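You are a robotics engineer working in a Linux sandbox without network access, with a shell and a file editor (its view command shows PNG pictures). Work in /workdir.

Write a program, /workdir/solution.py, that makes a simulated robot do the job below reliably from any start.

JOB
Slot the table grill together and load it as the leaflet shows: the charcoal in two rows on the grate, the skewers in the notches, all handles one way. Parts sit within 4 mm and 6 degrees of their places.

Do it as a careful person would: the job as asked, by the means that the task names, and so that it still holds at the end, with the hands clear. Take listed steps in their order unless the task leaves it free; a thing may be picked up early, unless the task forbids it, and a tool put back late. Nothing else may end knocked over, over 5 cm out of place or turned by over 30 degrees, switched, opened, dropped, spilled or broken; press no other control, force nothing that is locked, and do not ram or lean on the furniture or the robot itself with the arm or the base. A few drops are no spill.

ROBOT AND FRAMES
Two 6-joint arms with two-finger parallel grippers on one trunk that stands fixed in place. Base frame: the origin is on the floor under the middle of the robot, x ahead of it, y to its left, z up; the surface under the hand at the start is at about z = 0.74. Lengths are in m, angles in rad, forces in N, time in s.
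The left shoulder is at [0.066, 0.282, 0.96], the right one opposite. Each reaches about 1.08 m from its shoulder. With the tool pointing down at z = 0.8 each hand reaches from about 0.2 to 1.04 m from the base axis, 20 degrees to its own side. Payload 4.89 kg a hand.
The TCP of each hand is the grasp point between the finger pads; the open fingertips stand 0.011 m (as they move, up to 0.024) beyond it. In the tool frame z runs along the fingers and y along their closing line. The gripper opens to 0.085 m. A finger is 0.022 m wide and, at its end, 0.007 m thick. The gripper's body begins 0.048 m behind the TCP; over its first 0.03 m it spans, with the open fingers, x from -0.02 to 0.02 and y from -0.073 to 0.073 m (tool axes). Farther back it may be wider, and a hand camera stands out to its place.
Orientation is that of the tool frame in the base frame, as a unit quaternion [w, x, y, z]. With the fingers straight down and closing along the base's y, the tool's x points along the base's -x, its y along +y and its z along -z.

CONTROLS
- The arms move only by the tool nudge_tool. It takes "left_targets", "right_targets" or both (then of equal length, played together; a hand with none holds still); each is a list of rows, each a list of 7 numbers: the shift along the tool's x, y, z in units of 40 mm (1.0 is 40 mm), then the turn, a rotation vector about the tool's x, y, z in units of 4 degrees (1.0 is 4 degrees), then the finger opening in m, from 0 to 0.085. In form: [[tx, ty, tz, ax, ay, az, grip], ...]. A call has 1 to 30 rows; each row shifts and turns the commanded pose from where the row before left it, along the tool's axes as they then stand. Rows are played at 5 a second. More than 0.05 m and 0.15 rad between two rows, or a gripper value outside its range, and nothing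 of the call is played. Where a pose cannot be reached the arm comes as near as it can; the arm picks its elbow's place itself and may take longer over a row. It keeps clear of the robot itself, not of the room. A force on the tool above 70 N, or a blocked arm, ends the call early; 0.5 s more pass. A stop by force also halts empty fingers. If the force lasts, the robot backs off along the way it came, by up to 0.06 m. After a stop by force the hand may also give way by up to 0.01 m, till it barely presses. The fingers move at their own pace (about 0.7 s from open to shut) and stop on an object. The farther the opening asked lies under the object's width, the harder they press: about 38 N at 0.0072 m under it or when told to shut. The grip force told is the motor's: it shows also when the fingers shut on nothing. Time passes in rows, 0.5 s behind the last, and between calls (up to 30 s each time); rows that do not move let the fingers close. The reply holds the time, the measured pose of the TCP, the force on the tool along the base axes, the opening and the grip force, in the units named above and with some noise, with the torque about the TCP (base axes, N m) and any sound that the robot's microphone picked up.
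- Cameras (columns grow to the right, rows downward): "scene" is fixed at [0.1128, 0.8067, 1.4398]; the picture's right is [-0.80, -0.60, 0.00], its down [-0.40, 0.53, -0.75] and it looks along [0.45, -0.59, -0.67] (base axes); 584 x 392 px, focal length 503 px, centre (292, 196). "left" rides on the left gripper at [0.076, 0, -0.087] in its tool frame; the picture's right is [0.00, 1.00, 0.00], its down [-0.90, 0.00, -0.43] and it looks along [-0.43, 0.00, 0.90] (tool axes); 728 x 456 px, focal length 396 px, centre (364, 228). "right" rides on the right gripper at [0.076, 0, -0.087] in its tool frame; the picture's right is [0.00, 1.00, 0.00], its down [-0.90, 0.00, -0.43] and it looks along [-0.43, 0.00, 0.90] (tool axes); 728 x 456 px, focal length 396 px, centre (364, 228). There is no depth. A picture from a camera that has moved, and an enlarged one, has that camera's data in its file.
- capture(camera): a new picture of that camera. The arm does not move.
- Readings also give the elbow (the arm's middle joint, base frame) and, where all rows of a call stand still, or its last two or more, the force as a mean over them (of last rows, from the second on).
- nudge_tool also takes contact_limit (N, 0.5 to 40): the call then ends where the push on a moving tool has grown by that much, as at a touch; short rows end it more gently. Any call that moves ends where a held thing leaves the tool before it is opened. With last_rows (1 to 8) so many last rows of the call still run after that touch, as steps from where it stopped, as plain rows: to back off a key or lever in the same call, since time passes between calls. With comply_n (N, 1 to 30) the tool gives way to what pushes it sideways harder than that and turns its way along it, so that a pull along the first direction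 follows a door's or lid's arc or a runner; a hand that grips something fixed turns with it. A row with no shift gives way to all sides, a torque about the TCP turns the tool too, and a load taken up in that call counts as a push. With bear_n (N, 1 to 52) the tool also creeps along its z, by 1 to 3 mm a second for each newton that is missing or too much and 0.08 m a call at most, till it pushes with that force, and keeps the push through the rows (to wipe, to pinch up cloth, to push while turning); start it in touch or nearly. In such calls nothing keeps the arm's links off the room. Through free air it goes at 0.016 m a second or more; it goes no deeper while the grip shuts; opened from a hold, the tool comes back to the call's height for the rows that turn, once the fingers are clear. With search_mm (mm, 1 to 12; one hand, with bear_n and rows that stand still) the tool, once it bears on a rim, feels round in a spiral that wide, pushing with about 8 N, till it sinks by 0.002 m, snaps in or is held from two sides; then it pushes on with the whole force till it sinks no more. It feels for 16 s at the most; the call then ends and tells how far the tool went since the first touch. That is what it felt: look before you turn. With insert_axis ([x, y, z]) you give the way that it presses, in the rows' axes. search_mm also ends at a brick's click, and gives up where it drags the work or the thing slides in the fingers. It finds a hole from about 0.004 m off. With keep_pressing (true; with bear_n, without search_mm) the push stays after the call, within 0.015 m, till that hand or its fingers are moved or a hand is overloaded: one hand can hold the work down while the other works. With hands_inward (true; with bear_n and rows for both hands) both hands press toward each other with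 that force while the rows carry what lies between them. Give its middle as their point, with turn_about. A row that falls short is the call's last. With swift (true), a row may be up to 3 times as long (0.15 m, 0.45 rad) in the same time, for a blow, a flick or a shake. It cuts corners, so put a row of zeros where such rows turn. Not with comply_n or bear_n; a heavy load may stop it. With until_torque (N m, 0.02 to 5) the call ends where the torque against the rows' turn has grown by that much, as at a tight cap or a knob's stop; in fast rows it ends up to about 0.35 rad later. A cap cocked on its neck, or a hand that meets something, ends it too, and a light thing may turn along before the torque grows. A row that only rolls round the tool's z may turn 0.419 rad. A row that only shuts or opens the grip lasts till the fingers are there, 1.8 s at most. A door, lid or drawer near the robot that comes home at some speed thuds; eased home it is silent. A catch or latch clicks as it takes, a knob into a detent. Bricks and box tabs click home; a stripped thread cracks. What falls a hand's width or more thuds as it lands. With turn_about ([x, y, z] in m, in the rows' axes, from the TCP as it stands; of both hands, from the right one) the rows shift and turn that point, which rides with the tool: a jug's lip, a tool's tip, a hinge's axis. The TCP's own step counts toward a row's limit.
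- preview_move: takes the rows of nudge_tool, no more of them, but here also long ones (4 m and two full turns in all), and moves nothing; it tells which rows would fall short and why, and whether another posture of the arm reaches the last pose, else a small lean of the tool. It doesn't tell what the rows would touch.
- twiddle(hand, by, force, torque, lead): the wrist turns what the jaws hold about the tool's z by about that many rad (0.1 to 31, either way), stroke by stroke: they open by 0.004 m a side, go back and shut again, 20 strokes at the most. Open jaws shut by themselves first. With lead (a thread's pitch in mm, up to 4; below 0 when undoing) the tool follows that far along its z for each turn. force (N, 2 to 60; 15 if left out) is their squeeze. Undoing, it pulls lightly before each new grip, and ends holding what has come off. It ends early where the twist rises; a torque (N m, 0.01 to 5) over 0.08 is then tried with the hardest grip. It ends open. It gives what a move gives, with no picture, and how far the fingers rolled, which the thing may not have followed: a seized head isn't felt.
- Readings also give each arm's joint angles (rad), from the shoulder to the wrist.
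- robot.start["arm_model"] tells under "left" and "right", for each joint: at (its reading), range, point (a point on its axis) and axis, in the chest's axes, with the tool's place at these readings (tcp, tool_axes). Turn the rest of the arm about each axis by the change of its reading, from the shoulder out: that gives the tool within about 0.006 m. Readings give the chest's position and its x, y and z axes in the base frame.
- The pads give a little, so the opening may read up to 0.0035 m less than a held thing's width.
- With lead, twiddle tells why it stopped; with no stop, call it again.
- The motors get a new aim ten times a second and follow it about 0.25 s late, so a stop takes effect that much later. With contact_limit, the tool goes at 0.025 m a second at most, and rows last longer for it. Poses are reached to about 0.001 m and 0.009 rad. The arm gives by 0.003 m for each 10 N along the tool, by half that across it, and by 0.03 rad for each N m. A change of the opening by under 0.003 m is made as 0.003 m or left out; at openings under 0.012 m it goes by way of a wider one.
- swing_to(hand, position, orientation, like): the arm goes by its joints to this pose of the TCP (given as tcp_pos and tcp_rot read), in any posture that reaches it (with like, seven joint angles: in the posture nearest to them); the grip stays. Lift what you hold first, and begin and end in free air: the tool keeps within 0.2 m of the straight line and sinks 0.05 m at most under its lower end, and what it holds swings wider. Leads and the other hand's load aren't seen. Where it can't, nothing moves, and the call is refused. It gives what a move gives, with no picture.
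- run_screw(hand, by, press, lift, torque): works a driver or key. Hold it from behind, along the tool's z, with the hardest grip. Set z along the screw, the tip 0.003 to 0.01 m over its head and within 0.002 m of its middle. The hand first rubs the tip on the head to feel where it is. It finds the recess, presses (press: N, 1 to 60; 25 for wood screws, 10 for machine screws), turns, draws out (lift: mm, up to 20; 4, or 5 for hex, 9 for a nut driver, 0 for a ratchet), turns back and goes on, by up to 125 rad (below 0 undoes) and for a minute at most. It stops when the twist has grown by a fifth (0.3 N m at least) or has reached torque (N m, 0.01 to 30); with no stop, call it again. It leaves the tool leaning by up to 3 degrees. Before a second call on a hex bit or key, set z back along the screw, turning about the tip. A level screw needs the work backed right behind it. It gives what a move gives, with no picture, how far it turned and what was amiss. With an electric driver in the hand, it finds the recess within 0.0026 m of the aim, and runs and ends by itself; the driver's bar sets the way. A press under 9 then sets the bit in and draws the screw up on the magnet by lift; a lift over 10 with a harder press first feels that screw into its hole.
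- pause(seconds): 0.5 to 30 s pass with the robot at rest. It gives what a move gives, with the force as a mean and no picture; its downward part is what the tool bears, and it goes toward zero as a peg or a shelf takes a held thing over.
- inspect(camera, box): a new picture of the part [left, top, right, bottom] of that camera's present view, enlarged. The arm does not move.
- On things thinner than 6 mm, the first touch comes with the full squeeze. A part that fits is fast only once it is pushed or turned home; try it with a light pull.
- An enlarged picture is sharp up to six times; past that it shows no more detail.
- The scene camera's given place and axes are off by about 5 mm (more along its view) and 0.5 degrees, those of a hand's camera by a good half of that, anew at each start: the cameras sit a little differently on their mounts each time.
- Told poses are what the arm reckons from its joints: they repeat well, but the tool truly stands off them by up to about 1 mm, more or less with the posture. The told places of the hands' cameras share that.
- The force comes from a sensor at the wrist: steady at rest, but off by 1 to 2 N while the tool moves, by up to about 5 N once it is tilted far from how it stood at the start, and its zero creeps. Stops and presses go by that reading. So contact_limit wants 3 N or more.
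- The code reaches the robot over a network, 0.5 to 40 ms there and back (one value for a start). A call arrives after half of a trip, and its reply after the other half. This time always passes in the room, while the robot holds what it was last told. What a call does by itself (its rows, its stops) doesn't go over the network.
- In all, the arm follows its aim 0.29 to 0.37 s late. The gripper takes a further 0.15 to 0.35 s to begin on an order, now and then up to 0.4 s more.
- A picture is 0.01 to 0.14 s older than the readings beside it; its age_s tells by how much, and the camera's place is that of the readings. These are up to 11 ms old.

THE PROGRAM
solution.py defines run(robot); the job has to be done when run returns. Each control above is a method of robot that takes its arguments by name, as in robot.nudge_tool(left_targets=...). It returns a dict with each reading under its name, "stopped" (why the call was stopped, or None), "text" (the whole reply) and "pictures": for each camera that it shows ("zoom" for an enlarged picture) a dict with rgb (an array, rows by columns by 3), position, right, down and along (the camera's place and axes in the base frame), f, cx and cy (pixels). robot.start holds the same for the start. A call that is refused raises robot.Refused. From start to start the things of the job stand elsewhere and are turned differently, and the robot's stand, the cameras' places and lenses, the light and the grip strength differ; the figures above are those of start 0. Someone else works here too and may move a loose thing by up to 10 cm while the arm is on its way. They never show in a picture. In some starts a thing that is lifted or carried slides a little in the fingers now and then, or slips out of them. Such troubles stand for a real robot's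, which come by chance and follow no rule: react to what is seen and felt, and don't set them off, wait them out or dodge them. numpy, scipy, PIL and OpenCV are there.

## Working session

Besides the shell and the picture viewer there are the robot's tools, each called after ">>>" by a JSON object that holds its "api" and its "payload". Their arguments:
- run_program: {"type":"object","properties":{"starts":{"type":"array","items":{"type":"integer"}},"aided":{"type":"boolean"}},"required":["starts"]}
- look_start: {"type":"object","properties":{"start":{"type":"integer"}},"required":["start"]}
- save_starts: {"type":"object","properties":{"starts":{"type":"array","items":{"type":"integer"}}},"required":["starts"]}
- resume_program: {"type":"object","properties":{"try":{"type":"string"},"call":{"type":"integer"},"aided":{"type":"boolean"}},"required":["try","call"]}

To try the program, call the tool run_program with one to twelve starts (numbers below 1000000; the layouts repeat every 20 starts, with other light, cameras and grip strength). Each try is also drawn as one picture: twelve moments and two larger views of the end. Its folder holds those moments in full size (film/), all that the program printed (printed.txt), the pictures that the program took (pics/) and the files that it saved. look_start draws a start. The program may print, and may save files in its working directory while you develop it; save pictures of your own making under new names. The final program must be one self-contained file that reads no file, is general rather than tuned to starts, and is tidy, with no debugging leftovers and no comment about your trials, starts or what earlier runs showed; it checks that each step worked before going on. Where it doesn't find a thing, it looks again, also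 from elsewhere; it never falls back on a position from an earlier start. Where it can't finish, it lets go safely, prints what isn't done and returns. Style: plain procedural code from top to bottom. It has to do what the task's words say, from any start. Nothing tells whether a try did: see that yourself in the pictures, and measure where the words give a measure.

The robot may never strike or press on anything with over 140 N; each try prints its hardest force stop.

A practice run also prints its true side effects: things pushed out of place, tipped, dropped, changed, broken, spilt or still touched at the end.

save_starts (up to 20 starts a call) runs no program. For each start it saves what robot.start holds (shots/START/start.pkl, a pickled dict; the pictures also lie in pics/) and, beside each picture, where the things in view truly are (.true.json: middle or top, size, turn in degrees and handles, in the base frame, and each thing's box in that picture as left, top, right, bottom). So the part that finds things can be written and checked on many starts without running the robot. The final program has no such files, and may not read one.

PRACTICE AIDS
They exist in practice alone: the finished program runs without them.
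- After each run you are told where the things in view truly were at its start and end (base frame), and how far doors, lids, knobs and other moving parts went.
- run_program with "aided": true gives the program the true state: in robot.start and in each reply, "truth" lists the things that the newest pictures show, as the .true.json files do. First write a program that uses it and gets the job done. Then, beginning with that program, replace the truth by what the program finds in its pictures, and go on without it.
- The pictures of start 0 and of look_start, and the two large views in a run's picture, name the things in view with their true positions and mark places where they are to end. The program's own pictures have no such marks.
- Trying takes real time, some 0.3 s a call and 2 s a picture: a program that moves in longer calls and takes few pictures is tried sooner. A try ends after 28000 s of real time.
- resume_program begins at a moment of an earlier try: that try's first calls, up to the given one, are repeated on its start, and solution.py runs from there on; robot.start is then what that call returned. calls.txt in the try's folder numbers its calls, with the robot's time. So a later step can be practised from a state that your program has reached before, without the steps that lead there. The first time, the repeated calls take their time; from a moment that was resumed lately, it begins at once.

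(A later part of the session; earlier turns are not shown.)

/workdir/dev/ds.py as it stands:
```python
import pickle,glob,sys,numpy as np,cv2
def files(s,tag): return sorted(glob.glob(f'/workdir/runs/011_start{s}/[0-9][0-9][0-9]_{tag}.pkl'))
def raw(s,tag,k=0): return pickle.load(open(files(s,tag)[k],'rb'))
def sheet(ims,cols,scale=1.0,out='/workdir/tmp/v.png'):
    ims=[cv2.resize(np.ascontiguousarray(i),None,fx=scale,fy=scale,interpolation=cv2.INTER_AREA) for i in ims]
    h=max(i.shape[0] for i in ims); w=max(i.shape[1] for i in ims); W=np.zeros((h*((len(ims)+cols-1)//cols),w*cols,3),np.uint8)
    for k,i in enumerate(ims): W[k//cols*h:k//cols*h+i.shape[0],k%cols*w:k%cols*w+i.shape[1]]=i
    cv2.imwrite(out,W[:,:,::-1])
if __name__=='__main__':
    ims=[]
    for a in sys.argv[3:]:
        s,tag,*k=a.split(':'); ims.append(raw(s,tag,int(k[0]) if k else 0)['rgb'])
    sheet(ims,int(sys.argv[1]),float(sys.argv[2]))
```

```bash
cd /workdir && cat src/50_moving.py src/60_looking.py
```

```text
# ---------------------------------------------------------------- moving the arms
# The job is a dict: robot; reading (the last reply); opening and mount (camera correction) of each hand; hand (the
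# one at work); base (its pose); leads (loose parts seen); placed (kinds and places); held (the part in the hand).

SIDES = {"left": 1, "right": -1}
PARKED = {hand: tool_down(0.40, 0.52 * side, 1.06) for hand, side in SIDES.items()}
CRUISE = 0.96
WIDE = 0.085
REACH = 0.80


def tool_of(job, hand=None):
    hand = hand or job["hand"]
    tool = pose(job["reading"][hand + "_tcp_pos"])
    tool[:3, :3] = Rotation.from_quat(np.roll(job["reading"][hand + "_tcp_rot"], -1)).as_matrix()
    return tool


def arm_plane(hand, tool):
    """Heading of the plane that the arm bends in, and how far the arm is stretched."""
    x, y, z = carry(tool, (0, 0, -0.242)) - (0.06, 0.42 * SIDES[hand], 0.96)
    radius = math.sqrt(max(x * x + y * y - 0.134 ** 2, 0.01))
    return math.atan2(y, x) + SIDES[hand] * math.atan2(0.134, radius), math.hypot(radius - 0.1, z)


def reachable(hand, tool):
    heading, stretch = arm_plane(hand, tool)
    return stretch < REACH and abs(wrap(yaw_of(tool) - heading)) < 2.9 and SIDES[hand] * tool[1, 3] > -0.25


def leaned_in(hand, tool, point=None):
    """The tool pose, leaned toward the shoulder about a point (or the TCP) till the arm reaches it."""
    point = tool[:3, 3] if point is None else np.asarray(point)
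    heading = arm_plane(hand, tool)[0]
    for lean in np.arange(0, 36, 3) * DEG:
        leaned = pose(point, (lean * math.sin(heading), -lean * math.cos(heading), 0)) @ pose(-point) @ tool
        if arm_plane(hand, leaned)[1] < REACH:
            break
    return leaned


def rows_between(hand, start, goal, step):
    """Rows along a straight line; the wrist turns the way round that keeps it within its range."""
    first, last = (arm_plane(hand, tool)[0] for tool in (start, goal))
    spin = last + wrap(yaw_of(goal) - last) - first - wrap(yaw_of(start) - first)
    tilt = turn_of(inverse(upright(0, 0, 0, spin) @ start) @ goal)
    spin, tilt = spin * (abs(spin) > 0.2 * DEG), tilt * (np.linalg.norm(tilt) > 0.25 * DEG)
    shift = (goal - start)[:3, 3]
    count = math.ceil(max(np.linalg.norm(shift) / step, (abs(spin) + np.linalg.norm(tilt)) / min(0.12, 8 * step), 1))
    rows, here = [], start
    for share in np.arange(1, count + 1) / count:
        there = upright(0, 0, 0, spin * share) @ start @ pose(turn=tilt * share)
        there[:3, 3] = start[:3, 3] + np.round(shift * share, 4)
        row = inverse(here) @ there
        rows.append([*(row[:3, 3] / 0.04).tolist(), *(turn_of(row) / (4 * DEG)).tolist()])
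        here = there
    return rows, here


def move(job, goals, opening=None, step=0.035, rest=1, **options):
    """Take the working hand through the poses; tells whether nothing stopped it."""
    hand, rows, here = job["hand"], [], tool_of(job)
    if opening is not None:
        job["opening"][hand] = opening
    for goal in goals:
        more, here = rows_between(hand, here, goal, step)
        rows += more
    rows = [row + [job["opening"][hand]] for row in rows + [[0.0] * 6] * rest]
    for first in range(0, len(rows), 30):
        job["reading"] = job["robot"].nudge_tool(**{hand + "_targets": rows[first:first + 30]}, **options)
        if job["reading"]["stopped"]:
            return False
    return True


def set_opening(job, opening):
    move(job, [], opening, rest=3)


def travel(job, goal, opening=None):
    """Go to a pose, high over everything if it is not near; tells whether the hand got there."""
    for _ in range(3):
        here, way = tool_of(job), []
        if np.linalg.norm((goal - here)[:2, 3]) > 0.02 or gap_between(here, goal)[1] > 20 * DEG:
            way = [leaned_in(job["hand"], shifted(end, (0, 0, CRUISE - end[2, 3])))
                   for end in (here, goal) if end[2, 3] < CRUISE - 0.005]
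        free = move(job, way + [goal], opening, rest=2)
        distance, angle = gap_between(tool_of(job), goal)
        if distance < 0.004 and angle < 2 * DEG:
            return True
        if not free:
            return False
    return False


def park(job):
    if not (travel(job, PARKED[job["hand"]], WIDE) or travel(job, PARKED[job["hand"]])):
        raise RuntimeError(f"the {job['hand']} arm does not get out of the way")


def take_hand(job, hand):
    """Make this the working hand; the other is parked first."""
    if hand != job["hand"]:
        park(job)
        job["hand"] = hand


# ---------------------------------------------------------------- looking round

COUNTS = {"end plate": 2, "ash pan": 1, "grate": 1, "cube": 8, "side plate": 2, "skewer": 6}
MIDDLES = {"base": (0, 0, 13), "end plate": (0, 0, 42.5), "ash pan": (0, 0, 10), "grate": (0, 0, 23),
           "cube": (0, 0, 12.5), "side plate": (0, 0, 37.5), "skewer": (-24, 0, 0)}


def middle_of(kind, place):
    """The frame in the middle of a part."""
    return place @ pose(np.array(MIDDLES[kind]) * MM)


def take_picture(job):
    hand = job["hand"]
    shot = job["robot"].capture(camera=hand)["pictures"][hand]
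    told = pose(shot["position"])
    told[:3, :3] = Rotation.from_matrix(np.stack([shot["right"], shot["down"], shot["along"]], 1)).as_matrix()
    return dict(rgb=np.ascontiguousarray(shot["rgb"], np.uint8), f=shot["f"], camera=told @ job["mount"][hand],
                centre=np.array([shot["cx"], shot["cy"]]) - 0.5,
                gripper=(gripper_shape(job["reading"][hand + "_width"]), tool_of(job)))


def look_from(job, tool, point):
    """A picture from this tool pose, leaned about the point looked at where the arm needs it."""
    travel(job, leaned_in(job["hand"], tool, point), WIDE)
    return take_picture(job)


def hand_for(job, point):
    """The working hand, unless the point lies well on the other one's side."""
    if SIDES[job["hand"]] * point[1] > -0.15:
        return job["hand"]
    return "left" if point[1] > 0 else "right"


def grill_bodies(job):
    return [(SHAPES["base"], job["base"])] + [(SHAPES[kind], job["base"] @ place) for kind, place in job["placed"]]


def likely_leads(job, kind):
    """The best sightings of a kind, no more than are still loose."""
    loose = COUNTS[kind] - sum(other == kind for other, _ in job["placed"])
    return [lead for lead in job["leads"] if lead["kind"] == kind][:loose]


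def bodies_besides(job, part):
    """Everything known to be there, except this part."""
    return grill_bodies(job) + [(SHAPES[kind], lead["pose"]) for kind in COUNTS for lead in likely_leads(job, kind)
                                if kind != part["kind"] or not clash(lead, part)]


def over_grill(job, point, margin=0.0):
    return (abs(carry(inverse(job["base"]), point)[:2]) < np.array([0.075, 0.135]) + margin).all()


def forget(job, part):
    job["leads"] = [lead for lead in job["leads"] if lead["kind"] != part["kind"] or not clash(lead, part)]


def note_parts(job, picture, kind, centre=None):
    """Add the loose parts of a kind that the picture shows: by their colour, and round a centre."""
    guesses = guesses_by_colour(picture, kind) if "width" in LOOKS[kind] else []
    if centre is not None and kind in ("end plate", "side plate"):
        guesses += guesses_round(centre, kind, 130, 0)
    elif centre is not None and kind == "ash pan":
        guesses += guesses_round(centre, kind, 200, 100)
    found = spot(picture, kind, [guess for guess in guesses if not over_grill(job, guess[:3, 3], -0.01)])
    job["leads"] = best_apart(job["leads"] + [part for part in found if not over_grill(job, part["pose"][:3, 3])])


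def survey(job, hand, shift=0.0):
    """Pictures of this hand's half of the table."""
    take_hand(job, hand)
    ahead = np.array([0.40, 0.52, 0.64, 0.76]) + shift
    spots = [(x, SIDES[hand] * 0.42) for x in ahead] + [(x, SIDES[hand] * (0.12 - shift)) for x in ahead[::-1]]
    return [look_from(job, tool_down(x, y, 1.06), (x, y, TABLE)) for x, y in spots]


def find_base(job):
    """Survey the table till the base is seen; gives the pictures."""
    for shift in (0.0, -0.06):
        pictures = [picture for hand in ("right", "left") for picture in survey(job, hand, shift)]
        found = best_apart([part for view in pictures for part in spot(view, "base", guesses_by_colour(view, "base"))])
        if found:
            job["base"] = found[0]["pose"]
            return pictures
    raise RuntimeError("the grill base is nowhere to be seen")


def note_survey(job, pictures, kinds):
    """Add what the pictures show. The steel parts are sought round the rack that holds the green plates."""
    for kind in kinds:
        for picture in pictures:
            note_parts(job, picture, kind, job["rack"])
        if kind == "end plate" and job["rack"] is None and likely_leads(job, kind):
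            job["rack"] = likely_leads(job, kind)[0]["pose"]


def calibrate(job, hand):
    """Find how the hand's camera truly sits, and where the base is, from views of the bare base."""
    take_hand(job, hand)
    shape, guess, views = SHAPES["base"], job["base"], []
    for x, y, z, yaw in ((0, -60, 140, 90), (0, -35, 280, 90), (10, 0, 220, 0), (0, 35, 280, -90), (0, 60, 140, -90)):
        picture = look_from(job, guess @ tool_down(x * MM, y * MM, z * MM, yaw * DEG), guess[:3, 3])
        place, share = match([picture], shape, guess, (15, 15, 7, 1, 1, 3))
        if share > LOOKS["base"]["trust"]:
            views.append((picture, place))
    prior = np.array([3 * MM] * 3 + [0.4 * DEG] * 3 + [20 * MM, 20 * MM, 4 * DEG])
    corners = np.array(list(itertools.product((-75, 75), (-135, 135), (10, 26)))) * MM

    def scenes_of(values):
        return [(picture, picture["camera"] @ pose(values[:3], values[3:6]), shape,
                 guess @ upright(*values[6:8], 0, values[8]), [picture["gripper"]]) for picture, _ in views]

    def misses(values):
        return np.concatenate([(project(picture, carry(place, corners), camera) - project(picture, carry(seen, corners))).ravel()
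                               for (picture, camera, _, place, _), (_, seen) in zip(scenes_of(values), views)] + [values / prior])

    if len(views) < 3:
        return False
    values = least_squares(misses, np.zeros(9), loss="soft_l1", x_scale=prior).x
    values, share = fit_edges(scenes_of, values, prior, (4, 3, 2, 2))
    if share < LOOKS["base"]["trust"]:
        return False
    job["mount"][hand] = job["mount"][hand] @ pose(values[:3], values[3:6])
    job["base"] = scenes_of(values)[0][3]
    return True


def track_base(job, pictures, extra=()):
    """Follow the base, should it have shifted. Extra bodies may hide it, too."""
    for spread, trust in (((3, 3, 0, 0, 0, 1), 0.45), ((30, 30, 0, 0, 0, 10), 0.52)):
        place, share = match(pictures, SHAPES["base"], job["base"], spread, grill_bodies(job)[1:] + list(extra))
        if share > trust:
            job["base"] = place
            return


def look_at(job, lead):
    """Look at a lead from above and renew the leads of its kind; gives the part if it is still there."""
    kind, point = lead["kind"], middle_of(lead["kind"], lead["pose"])[:3, 3]
    take_hand(job, hand_for(job, point))
    aside = 0.06 * SIDES[job["hand"]] if kind == "skewer" else 0.0
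    picture = look_from(job, tool_down(point[0] - 0.015, point[1] + aside, point[2] + 0.21), point)
    forget(job, lead)
    place, share = match([picture], SHAPES[kind], lead["pose"], LOOKS[kind]["near"], bodies_besides(job, lead),
                         middle_of(kind, lead["pose"]))
    if not over_grill(job, point):
        share *= core_share(picture, kind, place)
        job["leads"] = [other for other in job["leads"] if other["kind"] != kind or kind not in ("cube", "skewer")
                        or core_share(picture, kind, other["pose"], coloured=False) < 1]
    part = dict(kind=kind, pose=place, rating=share, picture=picture)
    found = share > LOOKS[kind]["trust"]
    note_parts(job, picture, kind, None if found else lead["pose"])
    if not found:
        return None
    forget(job, part)
    job["leads"] = best_apart(job["leads"] + [part])
    return part


def search(job, kind, thorough):
    """Look for parts of a kind: round the place where one was last seen, or all over the table."""
    last = job["last seen"].get(kind)
    if thorough or last is None:
        hands = (job["hand"], "left" if job["hand"] == "right" else "right")
        note_survey(job, [picture for hand in hands for picture in survey(job, hand, 0.06 - 0.06 * thorough)], [kind])
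        return
    x, y = last[:2, 3]
    take_hand(job, hand_for(job, (x, y)))
    for ahead in (-0.09, 0.03, 0.11):
        spot_x = float(np.clip(x + ahead, 0.3, job["base"][0, 3] + 0.12))
        note_parts(job, look_from(job, tool_down(spot_x, y, 1.02), (spot_x, y, TABLE)), kind, last)
```

```bash
cd /workdir && cat src/70_handling.py src/80_job.py; cat dev/trace.py dev/build.sh
```

```text
# ---------------------------------------------------------------- picking and placing

# How a part is handled (mm, degrees, N). spots: where the fingertips go on it, best first; yaws: of the tool on it;
# turns: how often it looks the same in a full turn; width: between the pads; open, shut, release: openings;
# hover: height over its place at which it is clear; push: the force that ends its way down.
GRIPS = {
    "end plate": dict(spots=[(0, 0, 60)], yaws=(90, -90), turns=2, width=3, open=(22, 14), shut=0, release=22, hover=40, push=10),
    "ash pan": dict(spots=[(-41.5, y, 7) for y in (0, -25, 25)], yaws=(90, -90), turns=2, width=3, open=(20, 14), shut=0,
                    release=14, hover=25, push=5),
    "grate": dict(spots=[(0, y, 15) for y in (0, -20, 20)], yaws=(90, -90), turns=2, width=72, open=(85,), shut=0,
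                  release=85, hover=30, push=6),
    "cube": dict(spots=[(0, 0, 15), (-4, 0, 15), (4, 0, 15)], yaws=(0, 180), turns=4, width=25, open=(40, 31), shut=0,
                 release=29, hover=32, push=4),
    "side plate": dict(spots=[(0, 0, 50)], yaws=(90, -90), turns=2, width=3, open=(22, 14), shut=0, release=22, hover=80, push=18),
    "skewer": dict(spots=[(x, 0, -9) for x in (-98, -90, -110)], yaws=(0, 180), turns=1, width=13, open=(28, 20), shut=7.5,
                   release=22, hover=32, push=4),
}
BACK_OFF = pose((0, 0, -0.055))


def clearance(tool, opening, balls):
    """The least gap between the gripper and the balls (mm); below zero where they overlap."""
    boxes = np.vstack([gripper_shape(opening)["boxes"], CAMERA_BOX])
    points = carry(inverse(tool), balls[:, :3])[:, None]
    gaps = np.maximum(boxes[..., 0] - points, points - boxes[..., 1]).max(2).min(1) - balls[:, 3]
    return gaps.min(initial=0.1) / MM


def balls_near(bodies, point):
    balls = np.vstack([np.c_[carry(place, shape["skin"][:, :3]), shape["skin"][:, 3]] for shape, place in bodies])
    return balls[np.linalg.norm(balls[:, :2] - point[:2], axis=1) < 0.22]


def choose_hold(job, part, place):
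    """The cheapest way to hold the part both where it is and where it goes: cost, hand, pose, hold, opening."""
    kind, grip, goal = part["kind"], GRIPS[part["kind"]], job["base"] @ place
    here, there = balls_near(bodies_besides(job, part), part["pose"][:3, 3]), balls_near(grill_bodies(job), goal[:3, 3])
    best = dict(cost=math.inf)
    for (rank, (x, y, z)), yaw, lean, turn, hand in itertools.product(
            enumerate(grip["spots"]), grip["yaws"], (0, 12, -12, 24, -24), range(grip["turns"]), SIDES):
        hold = (tool_down(x * MM, y * MM, (z + 0.1 * abs(lean)) * MM, yaw * DEG, lean * DEG)
                @ pose((0, 0, -fingertip(grip["width"] * MM))))
        start = part["pose"] @ upright(0, 0, 0, turn * 2 * math.pi / grip["turns"])
        grasp, drop = start @ hold, goal @ hold
        cost = 1.5 * rank + 0.2 * abs(lean) + abs(yaw_of(grasp)) + abs(yaw_of(drop)) + 4 * (hand != job["hand"])
        cost += 15 * sum(np.dot(gap_between(grasp, tried), (1 / 0.004, 1 / 0.1)) < 1 for tried in job["blocked"])
        tools = grasp, grasp @ BACK_OFF, drop, shifted(drop, (0, 0, grip["hover"] * MM))
        if cost > best["cost"] or not all(reachable(hand, tool) for tool in tools):
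            continue
        cost += 3 * max(0, -clearance(drop, grip["release"] * MM, there))
        for narrow, opening in enumerate(np.array(grip["open"]) * MM):
            total = cost + 3 * narrow + 3 * max(0, 2 - clearance(grasp, opening, here))
            if total < best["cost"]:
                best = dict(cost=total, kind=kind, hand=hand, start=start, hold=hold, opening=float(opening))
    return best


def find(job, kind, place):
    """A loose part of this kind, freshly looked at; the one easiest to take goes first."""
    def merit(lead):
        return choose_hold(job, lead, place)["cost"] + 20 * max(0, 0.8 - lead["rating"]) - 400 * lead["pose"][2, 3]

    for thorough in range(4):
        for _ in range(10):
            leads = likely_leads(job, kind)
            if not leads:
                break
            part = look_at(job, min(leads, key=merit))
            if part:
                job["last seen"][kind] = part["pose"]
                return part
        if thorough < 3:
            search(job, kind, thorough)
    return None


def holding(job):
    """Whether the fingers still stand as far apart as the held part is wide."""
    if job["held"]:
        width = GRIPS[job["held"]["kind"]]["width"]
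        if abs(job["reading"][job["hand"] + "_width"] / MM - width) > 1.8 + 0.04 * width:
            job["held"] = None
    return bool(job["held"])


def let_go(job, opening):
    """Open the fingers and draw them straight out."""
    set_opening(job, opening)
    job["held"] = None
    move(job, [tool_of(job) @ pose((0, 0, -0.035))], step=0.012, rest=0)


def pick(job, part, place):
    """Grip and lift the part; tells whether it is in the hand."""
    kind, grip, shape, way = part["kind"], GRIPS[part["kind"]], SHAPES[part["kind"]], choose_hold(job, part, place)
    if way["cost"] == math.inf:
        forget(job, part)
        return False
    take_hand(job, way["hand"])
    if not travel(job, way["start"] @ way["hold"] @ BACK_OFF, way["opening"]):
        job["blocked"].append(way["start"] @ way["hold"])
        return False
    picture, bodies, spread = take_picture(job), bodies_besides(job, part), np.array(LOOKS[kind]["near"])
    start, share = match([picture], shape, way["start"], spread * (1, 1, 0.2, 0.2, 0.2, 1), bodies, middle_of(kind, way["start"]))
    if share < 0.85 * LOOKS[kind]["trust"] or gap_between(start, way["start"])[0] > 0.006:
        return False
    start = match([picture, part["picture"]], shape, start, spread / 2, bodies, middle_of(kind, start))[0]

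    grasp = start @ way["hold"]
    free = move(job, [grasp @ pose((0, 0, -0.036))], step=0.01, rest=0, contact_limit=5)
    if not (free and move(job, [grasp], step=0.004, contact_limit=5)):
        if gap_between(tool_of(job), grasp)[0] > 0.004:
            job["blocked"].append(grasp)
            move(job, [tool_of(job) @ BACK_OFF], step=0.015)
            return False
        move(job, [tool_of(job) @ pose((0, 0, -0.001))])
    set_opening(job, grip["shut"] * MM)
    miss = inverse(tool_of(job)) @ grasp
    job["held"] = dict(kind=kind, grasp=tool_of(job), opening=way["opening"], taken=inverse(way["hold"]),
                       pose=pose(miss[:3, 3] * (1, 0, 1), turn_of(miss) * (0, 1, 0)) @ inverse(way["hold"]))
    if holding(job):
        top = leaned_in(job["hand"], shifted(grasp, (0, 0, CRUISE - grasp[2, 3])))
        if move(job, [shifted(grasp, (0, 0, 0.04))], step=0.015, rest=0) and holding(job):
            move(job, [top], step=0.025, rest=2)
    if not holding(job):
        let_go(job, way["opening"])
        return False
    forget(job, part)
    return True


def measure_hold(job, picture):
    """Renew the held part's pose in the hand; gives how far it has tipped since it was taken."""
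    held, tool = job["held"], tool_of(job)
    shape, pads = SHAPES[held["kind"]], tool @ pose((0, 0, 0.012))
    place, share = match([picture], shape, tool @ held["pose"], (1.5, 0.5, 1.5, 0.3, 1, 0.3), pivot=pads)
    if "plate" not in held["kind"]:
        place = tool @ held["pose"]
    share += 0.06
    for tip in (0, 15, 30, 45, 60, 75) if held["kind"] == "skewer" else (0,):
        guess = pads @ pose((0, 0, 0.003), (0, tip * DEG * np.sign(held["taken"][1, 1]), 0)) @ inverse(pads) @ tool @ held["taken"]
        other, rating = match([picture], shape, guess, (6, 1, 7, 1, 9, 1), pivot=pads)
        if rating > share:
            place, share = other, rating
    if share > 0.5:
        held["pose"] = inverse(tool) @ place
    return gap_between(held["pose"], held["taken"])[1]


def lay_back(job):
    """Set the held part down where it came from. A drooping skewer is swung down about its point."""
    held = job["held"]
    droop = gap_between(held["pose"], held["taken"])[1] if held["kind"] == "skewer" else 0.0
    ahead = (held["grasp"] @ held["taken"])[:3, 0]
    arc = [shifted(held["grasp"], 0.176 * (ahead * (1 - math.cos(angle)) + UP * math.sin(angle)))
           for angle in np.linspace(droop, 0, 8)]
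    if travel(job, leaned_in(job["hand"], shifted(arc[0], (0, 0, 0.04)))) and holding(job):
        move(job, arc, step=0.004, contact_limit=6)
    let_go(job, held["opening"])
    job["leads"] = best_apart(job["leads"] + [dict(kind=held["kind"], pose=held["grasp"] @ held["taken"], rating=1.0)])


def ways_down(kind, goal):
    """Stretches of a part's way to its place: its poses, the step and the force that ends the stretch."""
    push = GRIPS[kind]["push"]
    if kind != "end plate":
        return [([shifted(goal, (0, 0, GRIPS[kind]["hover"] * MM - 0.008)), shifted(goal, (0, 0, 0.008))], 0.005, push),
                ([shifted(goal, (0, 0, -0.001))], 0.002, push)]

    # The channel is barely longer than the plate: one corner goes in first, finds its end block, and the other follows.
    def tipped(y, z, angle):
        return goal @ pose((0, y * MM, z * MM), (angle * DEG, 0, 0)) @ pose((0, 0.065, 0))

    return [([tipped(-61.5, 24, 6)], 0.015, None), ([tipped(-61.5, 7.5, 6)], 0.003, push),
            ([tipped(-66.2, 7.5, 6), tipped(-66.7, 7, 0)], 0.002, 2 * push), ([tipped(-66.2, -1, 0)], 0.002, push)]


def put(job, place):
    """Lower the held part into its place and let go; tells whether it was let go there."""
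    held = job["held"]
    kind, grip = held["kind"], GRIPS[held["kind"]]
    if kind == "skewer" and measure_hold(job, take_picture(job)) > 30 * DEG:
        lay_back(job)
        return False
    # An end plate is measured just short of the grill, where it stands out against the table.
    hover = pose((-0.045 * (kind == "end plate"), 0, grip["hover"] * MM))
    for _ in range(4):
        ready = job["base"] @ hover @ place @ inverse(held["pose"])
        arrived = travel(job, leaned_in(job["hand"], ready))
        if not holding(job):
            job["leads"].insert(0, dict(kind=kind, pose=tool_of(job) @ held["pose"], rating=1.0))
            return False
        if not arrived:
            break
        picture = take_picture(job)
        if measure_hold(job, picture) > 35 * DEG:
            break
        if kind != "skewer":
            track_base(job, [picture], [(SHAPES[kind], tool_of(job) @ held["pose"])])
        if gap_between(job["base"] @ hover @ place @ inverse(held["pose"]), ready)[0] > 0.012:
            continue
        goal = job["base"] @ place
        for poses, step, push in ways_down(kind, goal):
            limit = dict(contact_limit=push) if push else {}
            if not move(job, [stage @ inverse(held["pose"]) for stage in poses], step=step, rest=0, **limit):
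                break
        if not holding(job) or (tool_of(job) @ held["pose"])[2, 3] - goal[2, 3] < 0.010:
            let_go(job, grip["release"] * MM)
            return True
        move(job, [shifted(tool_of(job), (0, 0, ready[2, 3] - tool_of(job)[2, 3]))], step=0.01)
    if holding(job):
        lay_back(job)
    return False


def misfit(kind, place, goal):
    """How far a part is from its goal, as a share of what is allowed."""
    distance, angle = gap_between(middle_of(kind, place), middle_of(kind, goal))
    return max(distance / 0.004, angle / (6 * DEG))


def seated(job, kind, place, allowed):
    """Look at the part's place from two sides; a part that sits wrongly there becomes a lead."""
    x, y, z = middle_of(kind, place)[:3, 3]
    side = SIDES[job["hand"]]
    point = carry(job["base"], (x, y, z))
    pictures = [look_from(job, job["base"] @ tool_down(x - 0.02, y / 2 + aside, max(z + 0.18, 0.22)), point)
                for aside in (-0.05 * side, 0.05 * side)]
    track_base(job, pictures, [(SHAPES[kind], job["base"] @ place)])
    goal = job["base"] @ place
    for spread in (np.array(LOOKS[kind]["placed"]) * scale for scale in (0.3, 1, 2.5)):
        seen, share = match(pictures[::-1], SHAPES[kind], goal, spread, grill_bodies(job), middle_of(kind, goal))
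        if share > LOOKS[kind]["trust"]:
            break
    if share > LOOKS[kind]["trust"] and misfit(kind, seen, goal) < allowed:
        return True
    job["leads"].insert(0, dict(kind=kind, pose=seen, rating=1.0))
    return False


# ---------------------------------------------------------------- the job

# The leaflet's steps: each part's place on the base (mm; x away from the robot, y along the grill) and its heading.
STEPS = ([("end plate", (0, y, 10), -90) for y in (-112, 112)]
         + [("ash pan", (0, 0, 10), 0), ("grate", (0, 0, 14), 0)]
         + [("cube", (x, y, 36), 0) for x in (18, -18) for y in (-64, 64, -21.5, 21.5)]
         + [("side plate", (x, 0, 30), 0) for x in (50, -50)]
         + [("skewer", (0, y, 95), 0) for y in (90, 54, 18, -18, -54, -90)])


def fit_part(job, kind, place):
    """Bring a part of this kind to the place, with fresh tries where it slips or sits wrongly."""
    job["blocked"], misplaced = [], 0
    for _ in range(10):
        part = find(job, kind, place)
        if not part:
            raise RuntimeError(f"no loose {kind} is to be seen")
        if pick(job, part, place) and put(job, place):
            if seated(job, kind, place, 0.8 + 0.15 * misplaced):
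                job["placed"].append((kind, place))
                return
            misplaced += 1
    raise RuntimeError(f"the {kind} does not get into its place")


def build_grill(job):
    park(job)
    pictures = find_base(job)
    for hand in ("right", "left"):
        if not (calibrate(job, hand) or calibrate(job, hand)):
            raise RuntimeError(f"the {hand} camera does not make out the base")
    note_survey(job, pictures, COUNTS)
    for kind, position, heading in STEPS:
        fit_part(job, kind, upright(*np.array(position) * MM, heading * DEG))


def run(robot):
    job = {"robot": robot, "reading": robot.start, "hand": "left", "opening": dict.fromkeys(SIDES, WIDE),
           "mount": dict.fromkeys(SIDES, np.eye(4)), "base": None, "rack": None, "leads": [], "last seen": {},
           "placed": [], "blocked": [], "held": None}
    try:
        build_grill(job)
    except (RuntimeError, robot.Refused) as trouble:
        print(f"Stopped: {trouble}. Not done:", ", ".join(kind for kind, _, _ in STEPS[len(job["placed"]):]))
    try:
        if holding(job):
            lay_back(job)
        park(job)
    except (RuntimeError, robot.Refused) as trouble:
        print(f"The hand is not parked: {trouble}")


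# ================================================================ DEV TRACE (not part of the final program)
import pickle, time, traceback
np.set_printoptions(precision=1, suppress=True, linewidth=200)
_S = dict(n=0, truth=[], job=None, t0=time.process_time())
_NAMES = {'base': 'grill base', 'end plate': 'green end plate', 'ash pan': 'ash pan', 'grate': 'fire grate', 'cube': 'charcoal cube', 'side plate': 'notched side plate', 'skewer': 'beef skewer'}
def _log(*a):
    j = _S['job']; open('log.txt', 'a').write('%4.0f p%03d ' % (j['reading']['clock'] if j else 0, _S['n']) + ' '.join(str(x) for x in a) + '\n')
def _p(X): return '[%.0f %.0f %.1f y%.1f t%.1f]' % (*X[:3, 3] / MM, yaw_of(X) / DEG, math.acos(min(1, abs(X[2, 2]))) / DEG)
def _err(kind, X):
    c = middle_of(kind, X)[:3, 3]; T = [t for t in _S['truth'] if t['name'] == _NAMES[kind]]
    if not T: return ''
    t = min(T, key=lambda t: np.linalg.norm(c - t['centre']))
    if np.linalg.norm(c - t['centre']) > 0.02: return 'err ?'
    return 'err %s ty%.1f tt%d' % ((c - t['centre']) / MM, wrap(yaw_of(X) / DEG - t['yaw'], 90), t['tilt'])
class _Robot:
    def __init__(s, r): s.r = r; s.start = r.start; s.Refused = r.Refused
    def capture(s, **k):
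        x = s.r.capture(**k); _S['truth'] = x.get('truth', []); _S['n'] += 1; return x
    def inspect(s, **k):
        x = s.r.inspect(**k); _S['truth'] = x.get('truth', []); _S['n'] += 1; return x
    def nudge_tool(s, **k):
        x = s.r.nudge_tool(**k); h = 'left' if 'left_targets' in k else 'right'
        extra = [l for l in x['text'].split('\n') if not l.startswith(('left', 'right', 'clock', 'chest', 'stopped'))]
        if x['stopped']: _log('      stop:', x['stopped'][11:60], np.array(x[h + '_tcp_pos']) / MM, np.array(x[h + '_force']), 'lim', k.get('contact_limit'))
        if extra: _log('      TEXT', str(extra)[:200])
        return x
def _wrap(name, after):
    f = globals()[name]
    def g(*a, **k):
        r = f(*a, **k)
        try: after(r, *a, **k)
        except Exception: _log('traceerr', traceback.format_exc()[-200:])
        return r
    globals()[name] = g
def _pic(p, job):
    _S['job'] = job
    cv2.imwrite('p%03d.jpg' % _S['n'], p['rgb'][:, :, ::-1], [cv2.IMWRITE_JPEG_QUALITY, 97, cv2.IMWRITE_JPEG_SAMPLING_FACTOR, cv2.IMWRITE_JPEG_SAMPLING_FACTOR_444])
    st = {k: ([{a: b for a, b in l.items() if a != 'picture'} for l in v] if k == 'leads' else v) for k, v in job.items() if k != 'robot'}
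    st['reading'] = {k: v for k, v in job['reading'].items() if k not in ('pictures', 'text', 'truth', 'arm_model')}
    pickle.dump(dict({k: v for k, v in p.items() if k != 'rgb'}, truth=_S['truth'], job=st, by=[f.name for f in traceback.extract_stack() if f.name not in ('g', '_pic')][-4:]), open('p%03d.pkl' % _S['n'], 'wb'))
_wrap('take_picture', _pic)
_wrap('calibrate', lambda r, job, hand: _log('calibrate', hand, r, job['mount'][hand][:3, 3] / MM, _p(job['base']), _err('base', job['base'])))
_wrap('note_survey', lambda r, job, p, kinds: _log('leads', {k: [round(float(l['rating']), 2) for l in job['leads'] if l['kind'] == k] for k in kinds}))
_wrap('look_at', lambda r, job, lead: _log('  look', job['hand'], lead['kind'], *(('%.2f' % r['rating'], _p(r['pose']), _err(r['kind'], r['pose'])) if r else ('MISSING', _p(lead['pose'])))))
_wrap('search', lambda r, job, kind, th: _log('  SEARCH', kind, th, [(_p(l['pose']), round(float(l['rating']), 2)) for l in job['leads'] if l['kind'] == kind]))
_wrap('travel', lambda r, job, goal, *a: r or _log('    TRAVEL FAILED', _p(goal), _p(tool_of(job))))
_wrap('lay_back', lambda r, job: _log('  LAID BACK'))
_ch = choose_hold
def choose_hold(*a): _S['way'] = w = _ch(*a); return w
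def _pick(r, job, part, place):
    w = _S['way']; h = job['held']
    _log('  pick', 'ok' if r else 'FAILED', job['hand'], 'cost %.1f' % w['cost'], _p(w['start'] @ w['hold']), 'open %.0f' % (w['opening'] / MM), 'w %.1f' % (job['reading'][job['hand'] + '_width'] / MM), _err(part['kind'], h['grasp'] @ h['pose']) if h else '')
_wrap('pick', _pick)
def _mh(r, job, p):
    h = job['held']; d = h['pose'] @ inverse(h['taken']); d = pose((0, 0, -0.012)) @ d @ pose((0, 0, 0.012))
    _log('    hold', d[:3, 3] / MM, turn_of(d) / DEG, _err(h['kind'], tool_of(job) @ h['pose']))
_wrap('measure_hold', _mh)
_tb = track_base
def track_base(job, *a):
    b = job['base']; _tb(job, *a); d = inverse(b) @ job['base']
    if job['base'] is b or np.linalg.norm(d[:3, 3]) > 0.001: _log('    base', 'NOT SEEN' if job['base'] is b else _p(d), _err('base', job['base']))
_lg = let_go
def let_go(job, o):
    h = job['held']
    if h: _log('    release at', _p(inverse(job['base']) @ tool_of(job) @ h['pose']), np.array(job['reading'][job['hand'] + '_force']))
    _lg(job, o)
_ma = match
def match(*a, **k): _S['m'] = r = _ma(*a, **k); return r
def _seated(r, job, kind, place, allowed):
    X, q = _S['m']; d = inverse(job['base']) @ middle_of(kind, X)
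    _log('seated' if r else 'NOT SEATED', kind, '%.2f' % q, (d - middle_of(kind, place))[:3, 3] / MM, turn_of(d @ inverse(place)) / DEG, _err(kind, X))
_wrap('seated', _seated)
_run = run
def run(robot):
    try: _run(_Robot(robot))
    except Exception: _log('CRASH', traceback.format_exc()); print(traceback.format_exc()[-600:])
    _log('END cpu %.0f' % (time.process_time() - _S['t0']))
#!/bin/bash
cd /workdir; cat src/*.py > solution.py; [ "$1" = clean ] || cat dev/trace.py >> solution.py; python -m py_compile solution.py && wc -l solution.py
```

```bash
cd /workdir && cat dev/lab.py; ls runs | tail; nproc
```

```text
import glob,pickle,sys,os,time
sys.path.insert(0,'/workdir/dev')
from ds import *
for _f in sorted(glob.glob('/workdir/src/[0-4]*.py')): exec(compile(open(_f).read(),_f,'exec'))
np.set_printoptions(precision=2,suppress=True,linewidth=200)
GOOD=[100,102,103,107,108,109,110,113,115,116]
NAMES={'base':'grill base','end plate':'green end plate','ash pan':'ash pan','grate':'fire grate','cube':'charcoal cube','side plate':'notched side plate','skewer':'beef skewer'}
HALF={'base':13,'end plate':42.5,'ash pan':10,'grate':23,'cube':12.5,'side plate':37.5}
_M=pose((0.076,0,-0.087),(0,-0.4447,0))@pose(turn=(0,0,math.pi/2))
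def told_mount(hand):
    M=_M.copy(); M[:3,3]=np.array({'left':(75.3,-0.6,-87.4),'right':(76.5,-0.3,-85.3)}[hand])*MM; return M
try: CAL=pickle.load(open('/workdir/tmp/cal.pkl','rb'))
except Exception: CAL={}
def pic(s,tag,k=0,cal=True):
    p=raw(s,tag,k); hand=p['hand']
    C=np.eye(4); C[:3,:3]=Rotation.from_matrix(np.stack([p['right'],p['down'],p['along']],1)).as_matrix(); C[:3,3]=p['position']
    T=C@inverse(told_mount(hand)); w=p['reading'][hand+'_width']
    return dict(rgb=p['rgb'],f=p['f'],centre=np.array([p['cx'],p['cy']])-0.5,tool=T,camera=C@CAL[s,hand] if cal and (s,hand) in CAL else C,told=C,hand=hand,opening=w,gripper=(gripper_shape(w),T),truth=p['truth'],tag=tag,reading=p['reading'])
def true_poses(p,kind):
    out=[]
    for t in p['truth']:
        if t['name']!=NAMES[kind]: continue
        c=t['centre']; yaw=math.radians(t['yaw']+90)
        if kind=='skewer': out.append((upright(*c,yaw if t['tilt']<90 else yaw+math.pi)@pose((0.024,0,0)),t))
        else: out.append((upright(c[0],c[1],c[2]-HALF[kind]*MM,wrap(yaw,math.pi/2 if kind=='cube' else math.pi)),t))
    return out
def draw(p,items,im=None,bodies=(),gamma=0.75):
    im=(255*(p['rgb']/255.)**gamma).astype(np.uint8) if im is None else im
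    for shape,place in items:
        s=visible_edges(p,shape,place,list(bodies)+([p['gripper']] if shape is not p['gripper'][0] else []))
        if not len(s['points']): continue
        uv=project(p,carry(place,s['points'])); off,st=nearest_edges(p,uv,s['normals'],2,s['contour']&shape['dark'])
        for q,o,w in zip(uv,off,st): cv2.circle(im,tuple(np.round(q*16).astype(int)),18,(0,255,0) if w*math.exp(-o*o/2)>0.4 else (255,0,0),-1,cv2.LINE_AA,4)
    return im
def boxes(p,shape,place,im):
    for b in shape['boxes']:
        P=np.array(list(itertools.product(*b))); uv=project(p,carry(place,P))
        if (carry(inverse(p['camera'])@place,P)[:,2]<0.01).any(): continue
        cv2.polylines(im,[cv2.convexHull(uv.astype(np.int32))],True,(0,200,255),1)
    return im
def others(p,kind,X):
    out=[]
    for k in HALF:
        for Y,t in true_poses(p,k):
            if k!=kind or np.linalg.norm((X-Y)[:3,3])>0.003: out.append((SHAPES[k],Y))
    return out
def err(X,Y,kind):
    e=inverse(Y)@X
    return np.r_[e[:3,3]/MM,wrap(yaw_of(e),math.pi/2 if kind=='cube' else 2*math.pi if kind=='skewer' else math.pi)/DEG]
def target_of(p,kind):
    L=true_poses(p,kind)
    return min(L,key=lambda e:np.linalg.norm((e[0]-p['tool'])[:2,3])) if L else (None,None)
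011_start113
011_start115
011_start116
011_start119
012_start1
012_start103
013_start120
013_start121
013_start123
013_start133
2
```

```bash
cd /workdir && cut -c1-190 runs/013_start121/log.txt
```

```text
  62 p021 calibrate right True [ 0.4  0.6 -0.8] [609 -13 740.0 y-2.0 t0.0] err [0.5 0.5 0. ] ty0.0 tt0
  85 p026 calibrate left True [ 3.8 -0.3  2.8] [610 -12 740.0 y-2.0 t0.0] err [1.3 1.1 0. ] ty0.0 tt0
  85 p026 leads {'end plate': [0.88, 0.87], 'ash pan': [0.85], 'grate': [0.75], 'cube': [0.95, 0.94, 0.94, 0.94, 0.93, 0.87, 0.87, 0.81], 'side plate': [0.82, 0.81, 0.62], 'skewer': [0.79, 0
 104 p027   look left end plate 0.85 [649 286 751.3 y0.1 t0.3] err [ 0.6  1.  -0.2] ty0.1 tt0
 118 p028   pick ok left cost 1.6 [648 286 835.3 y-89.9 t0.3] open 22 w 2.8 err [ 0.8  1.  -0.4] ty-0.0 tt0
 122 p029     hold [0.2 0.6 0.2] [ 0.1 -0.4  0.1] err [ 1.5  1.1 -1.6] ty-0.2 tt0
 129 p029     release at [-1 -112 9.0 y-89.9 t0.3] [ 4.6  1.  -2.1]
 136 p031 seated end plate 0.84 [-1.3  2.6 -0.4] [-1.7  0.1 -0.2] err [ 0.3  1.5 -0.9] ty-0.1 tt3
 139 p032   look left end plate 0.86 [615 286 750.8 y0.1 t0.3] err [ 0.6  1.1 -0.7] ty0.1 tt0
 153 p033   pick ok left cost 1.6 [614 286 834.8 y-89.9 t0.3] open 22 w 2.8 err [ 0.4  0.9 -1.2] ty0.3 tt0
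 157 p034     hold [0.3 0.6 0.1] [ 0.1 -0.   0.1] err [ 0.2  1.5 -2.4] ty-0.1 tt1
 165 p034     release at [-1 112 9.1 y-90.1 t0.4] [ 1.5  0.  -1.8]
 172 p036 seated end plate 0.86 [-1.1 -0.  -0.1] [ 0.2 -0.1 -0. ] err [ 0.9  1.3 -0.6] ty0.0 tt0
 174 p037   look left ash pan 0.86 [548 286 747.0 y0.1 t0.2] err [ 0.6  0.7 -1. ] ty0.1 tt0
 188 p038   pick ok left cost 3.1 [589 286 777.8 y-89.9 t0.2] open 20 w 2.8 err [ 1.   0.7 -1.4] ty0.2 tt0
 196 p039     hold [ 0.6 -0.   0. ] [-0.  -0.2 -0. ] err [ 1.3  0.9 -1.1] ty-0.1 tt1
 199 p039     release at [0 0 9.3 y-0.2 t0.1] [-0.1  0.5 -0.8]
 208 p041 seated ash pan 0.77 [-0.3 -0.7 -0. ] [ 0.2  0.4 -0.3] err [ 0.8  0.6 -0. ] ty-0.2 tt0
 212 p042   look left grate 0.80 [445 286 746.8 y-0.0 t0.5] err [ 0.6  0.7 -1.2] ty-0.0 tt0
 227 p043   pick ok left cost 3.1 [445 286 777.3 y90.0 t0.5] open 85 w 71.9 err [0.  0.8 0.2] ty0.1 tt0
 227 p043       stop: row 13 (left hand): the held thing left the tool; [611.4 -11.4 887.7] [0.4 0.  0.4] lim None
 227 p043       TEXT ['heard: thud']
 231 p043     TRAVEL FAILED [610 -12 814.6 y88.1 t0.3] [611 -11 887.7 y88.3 t0.1]
 235 p044   look left grate MISSING [611 -12 857.1 y-1.7 t0.2]
 242 p047   SEARCH grate 0 []
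 278 p063 leads {'grate': []}
 278 p063   SEARCH grate 1 []
 314 p079 leads {'grate': []}
 314 p079   SEARCH grate 2 []
 318 p079 END cpu 28
```

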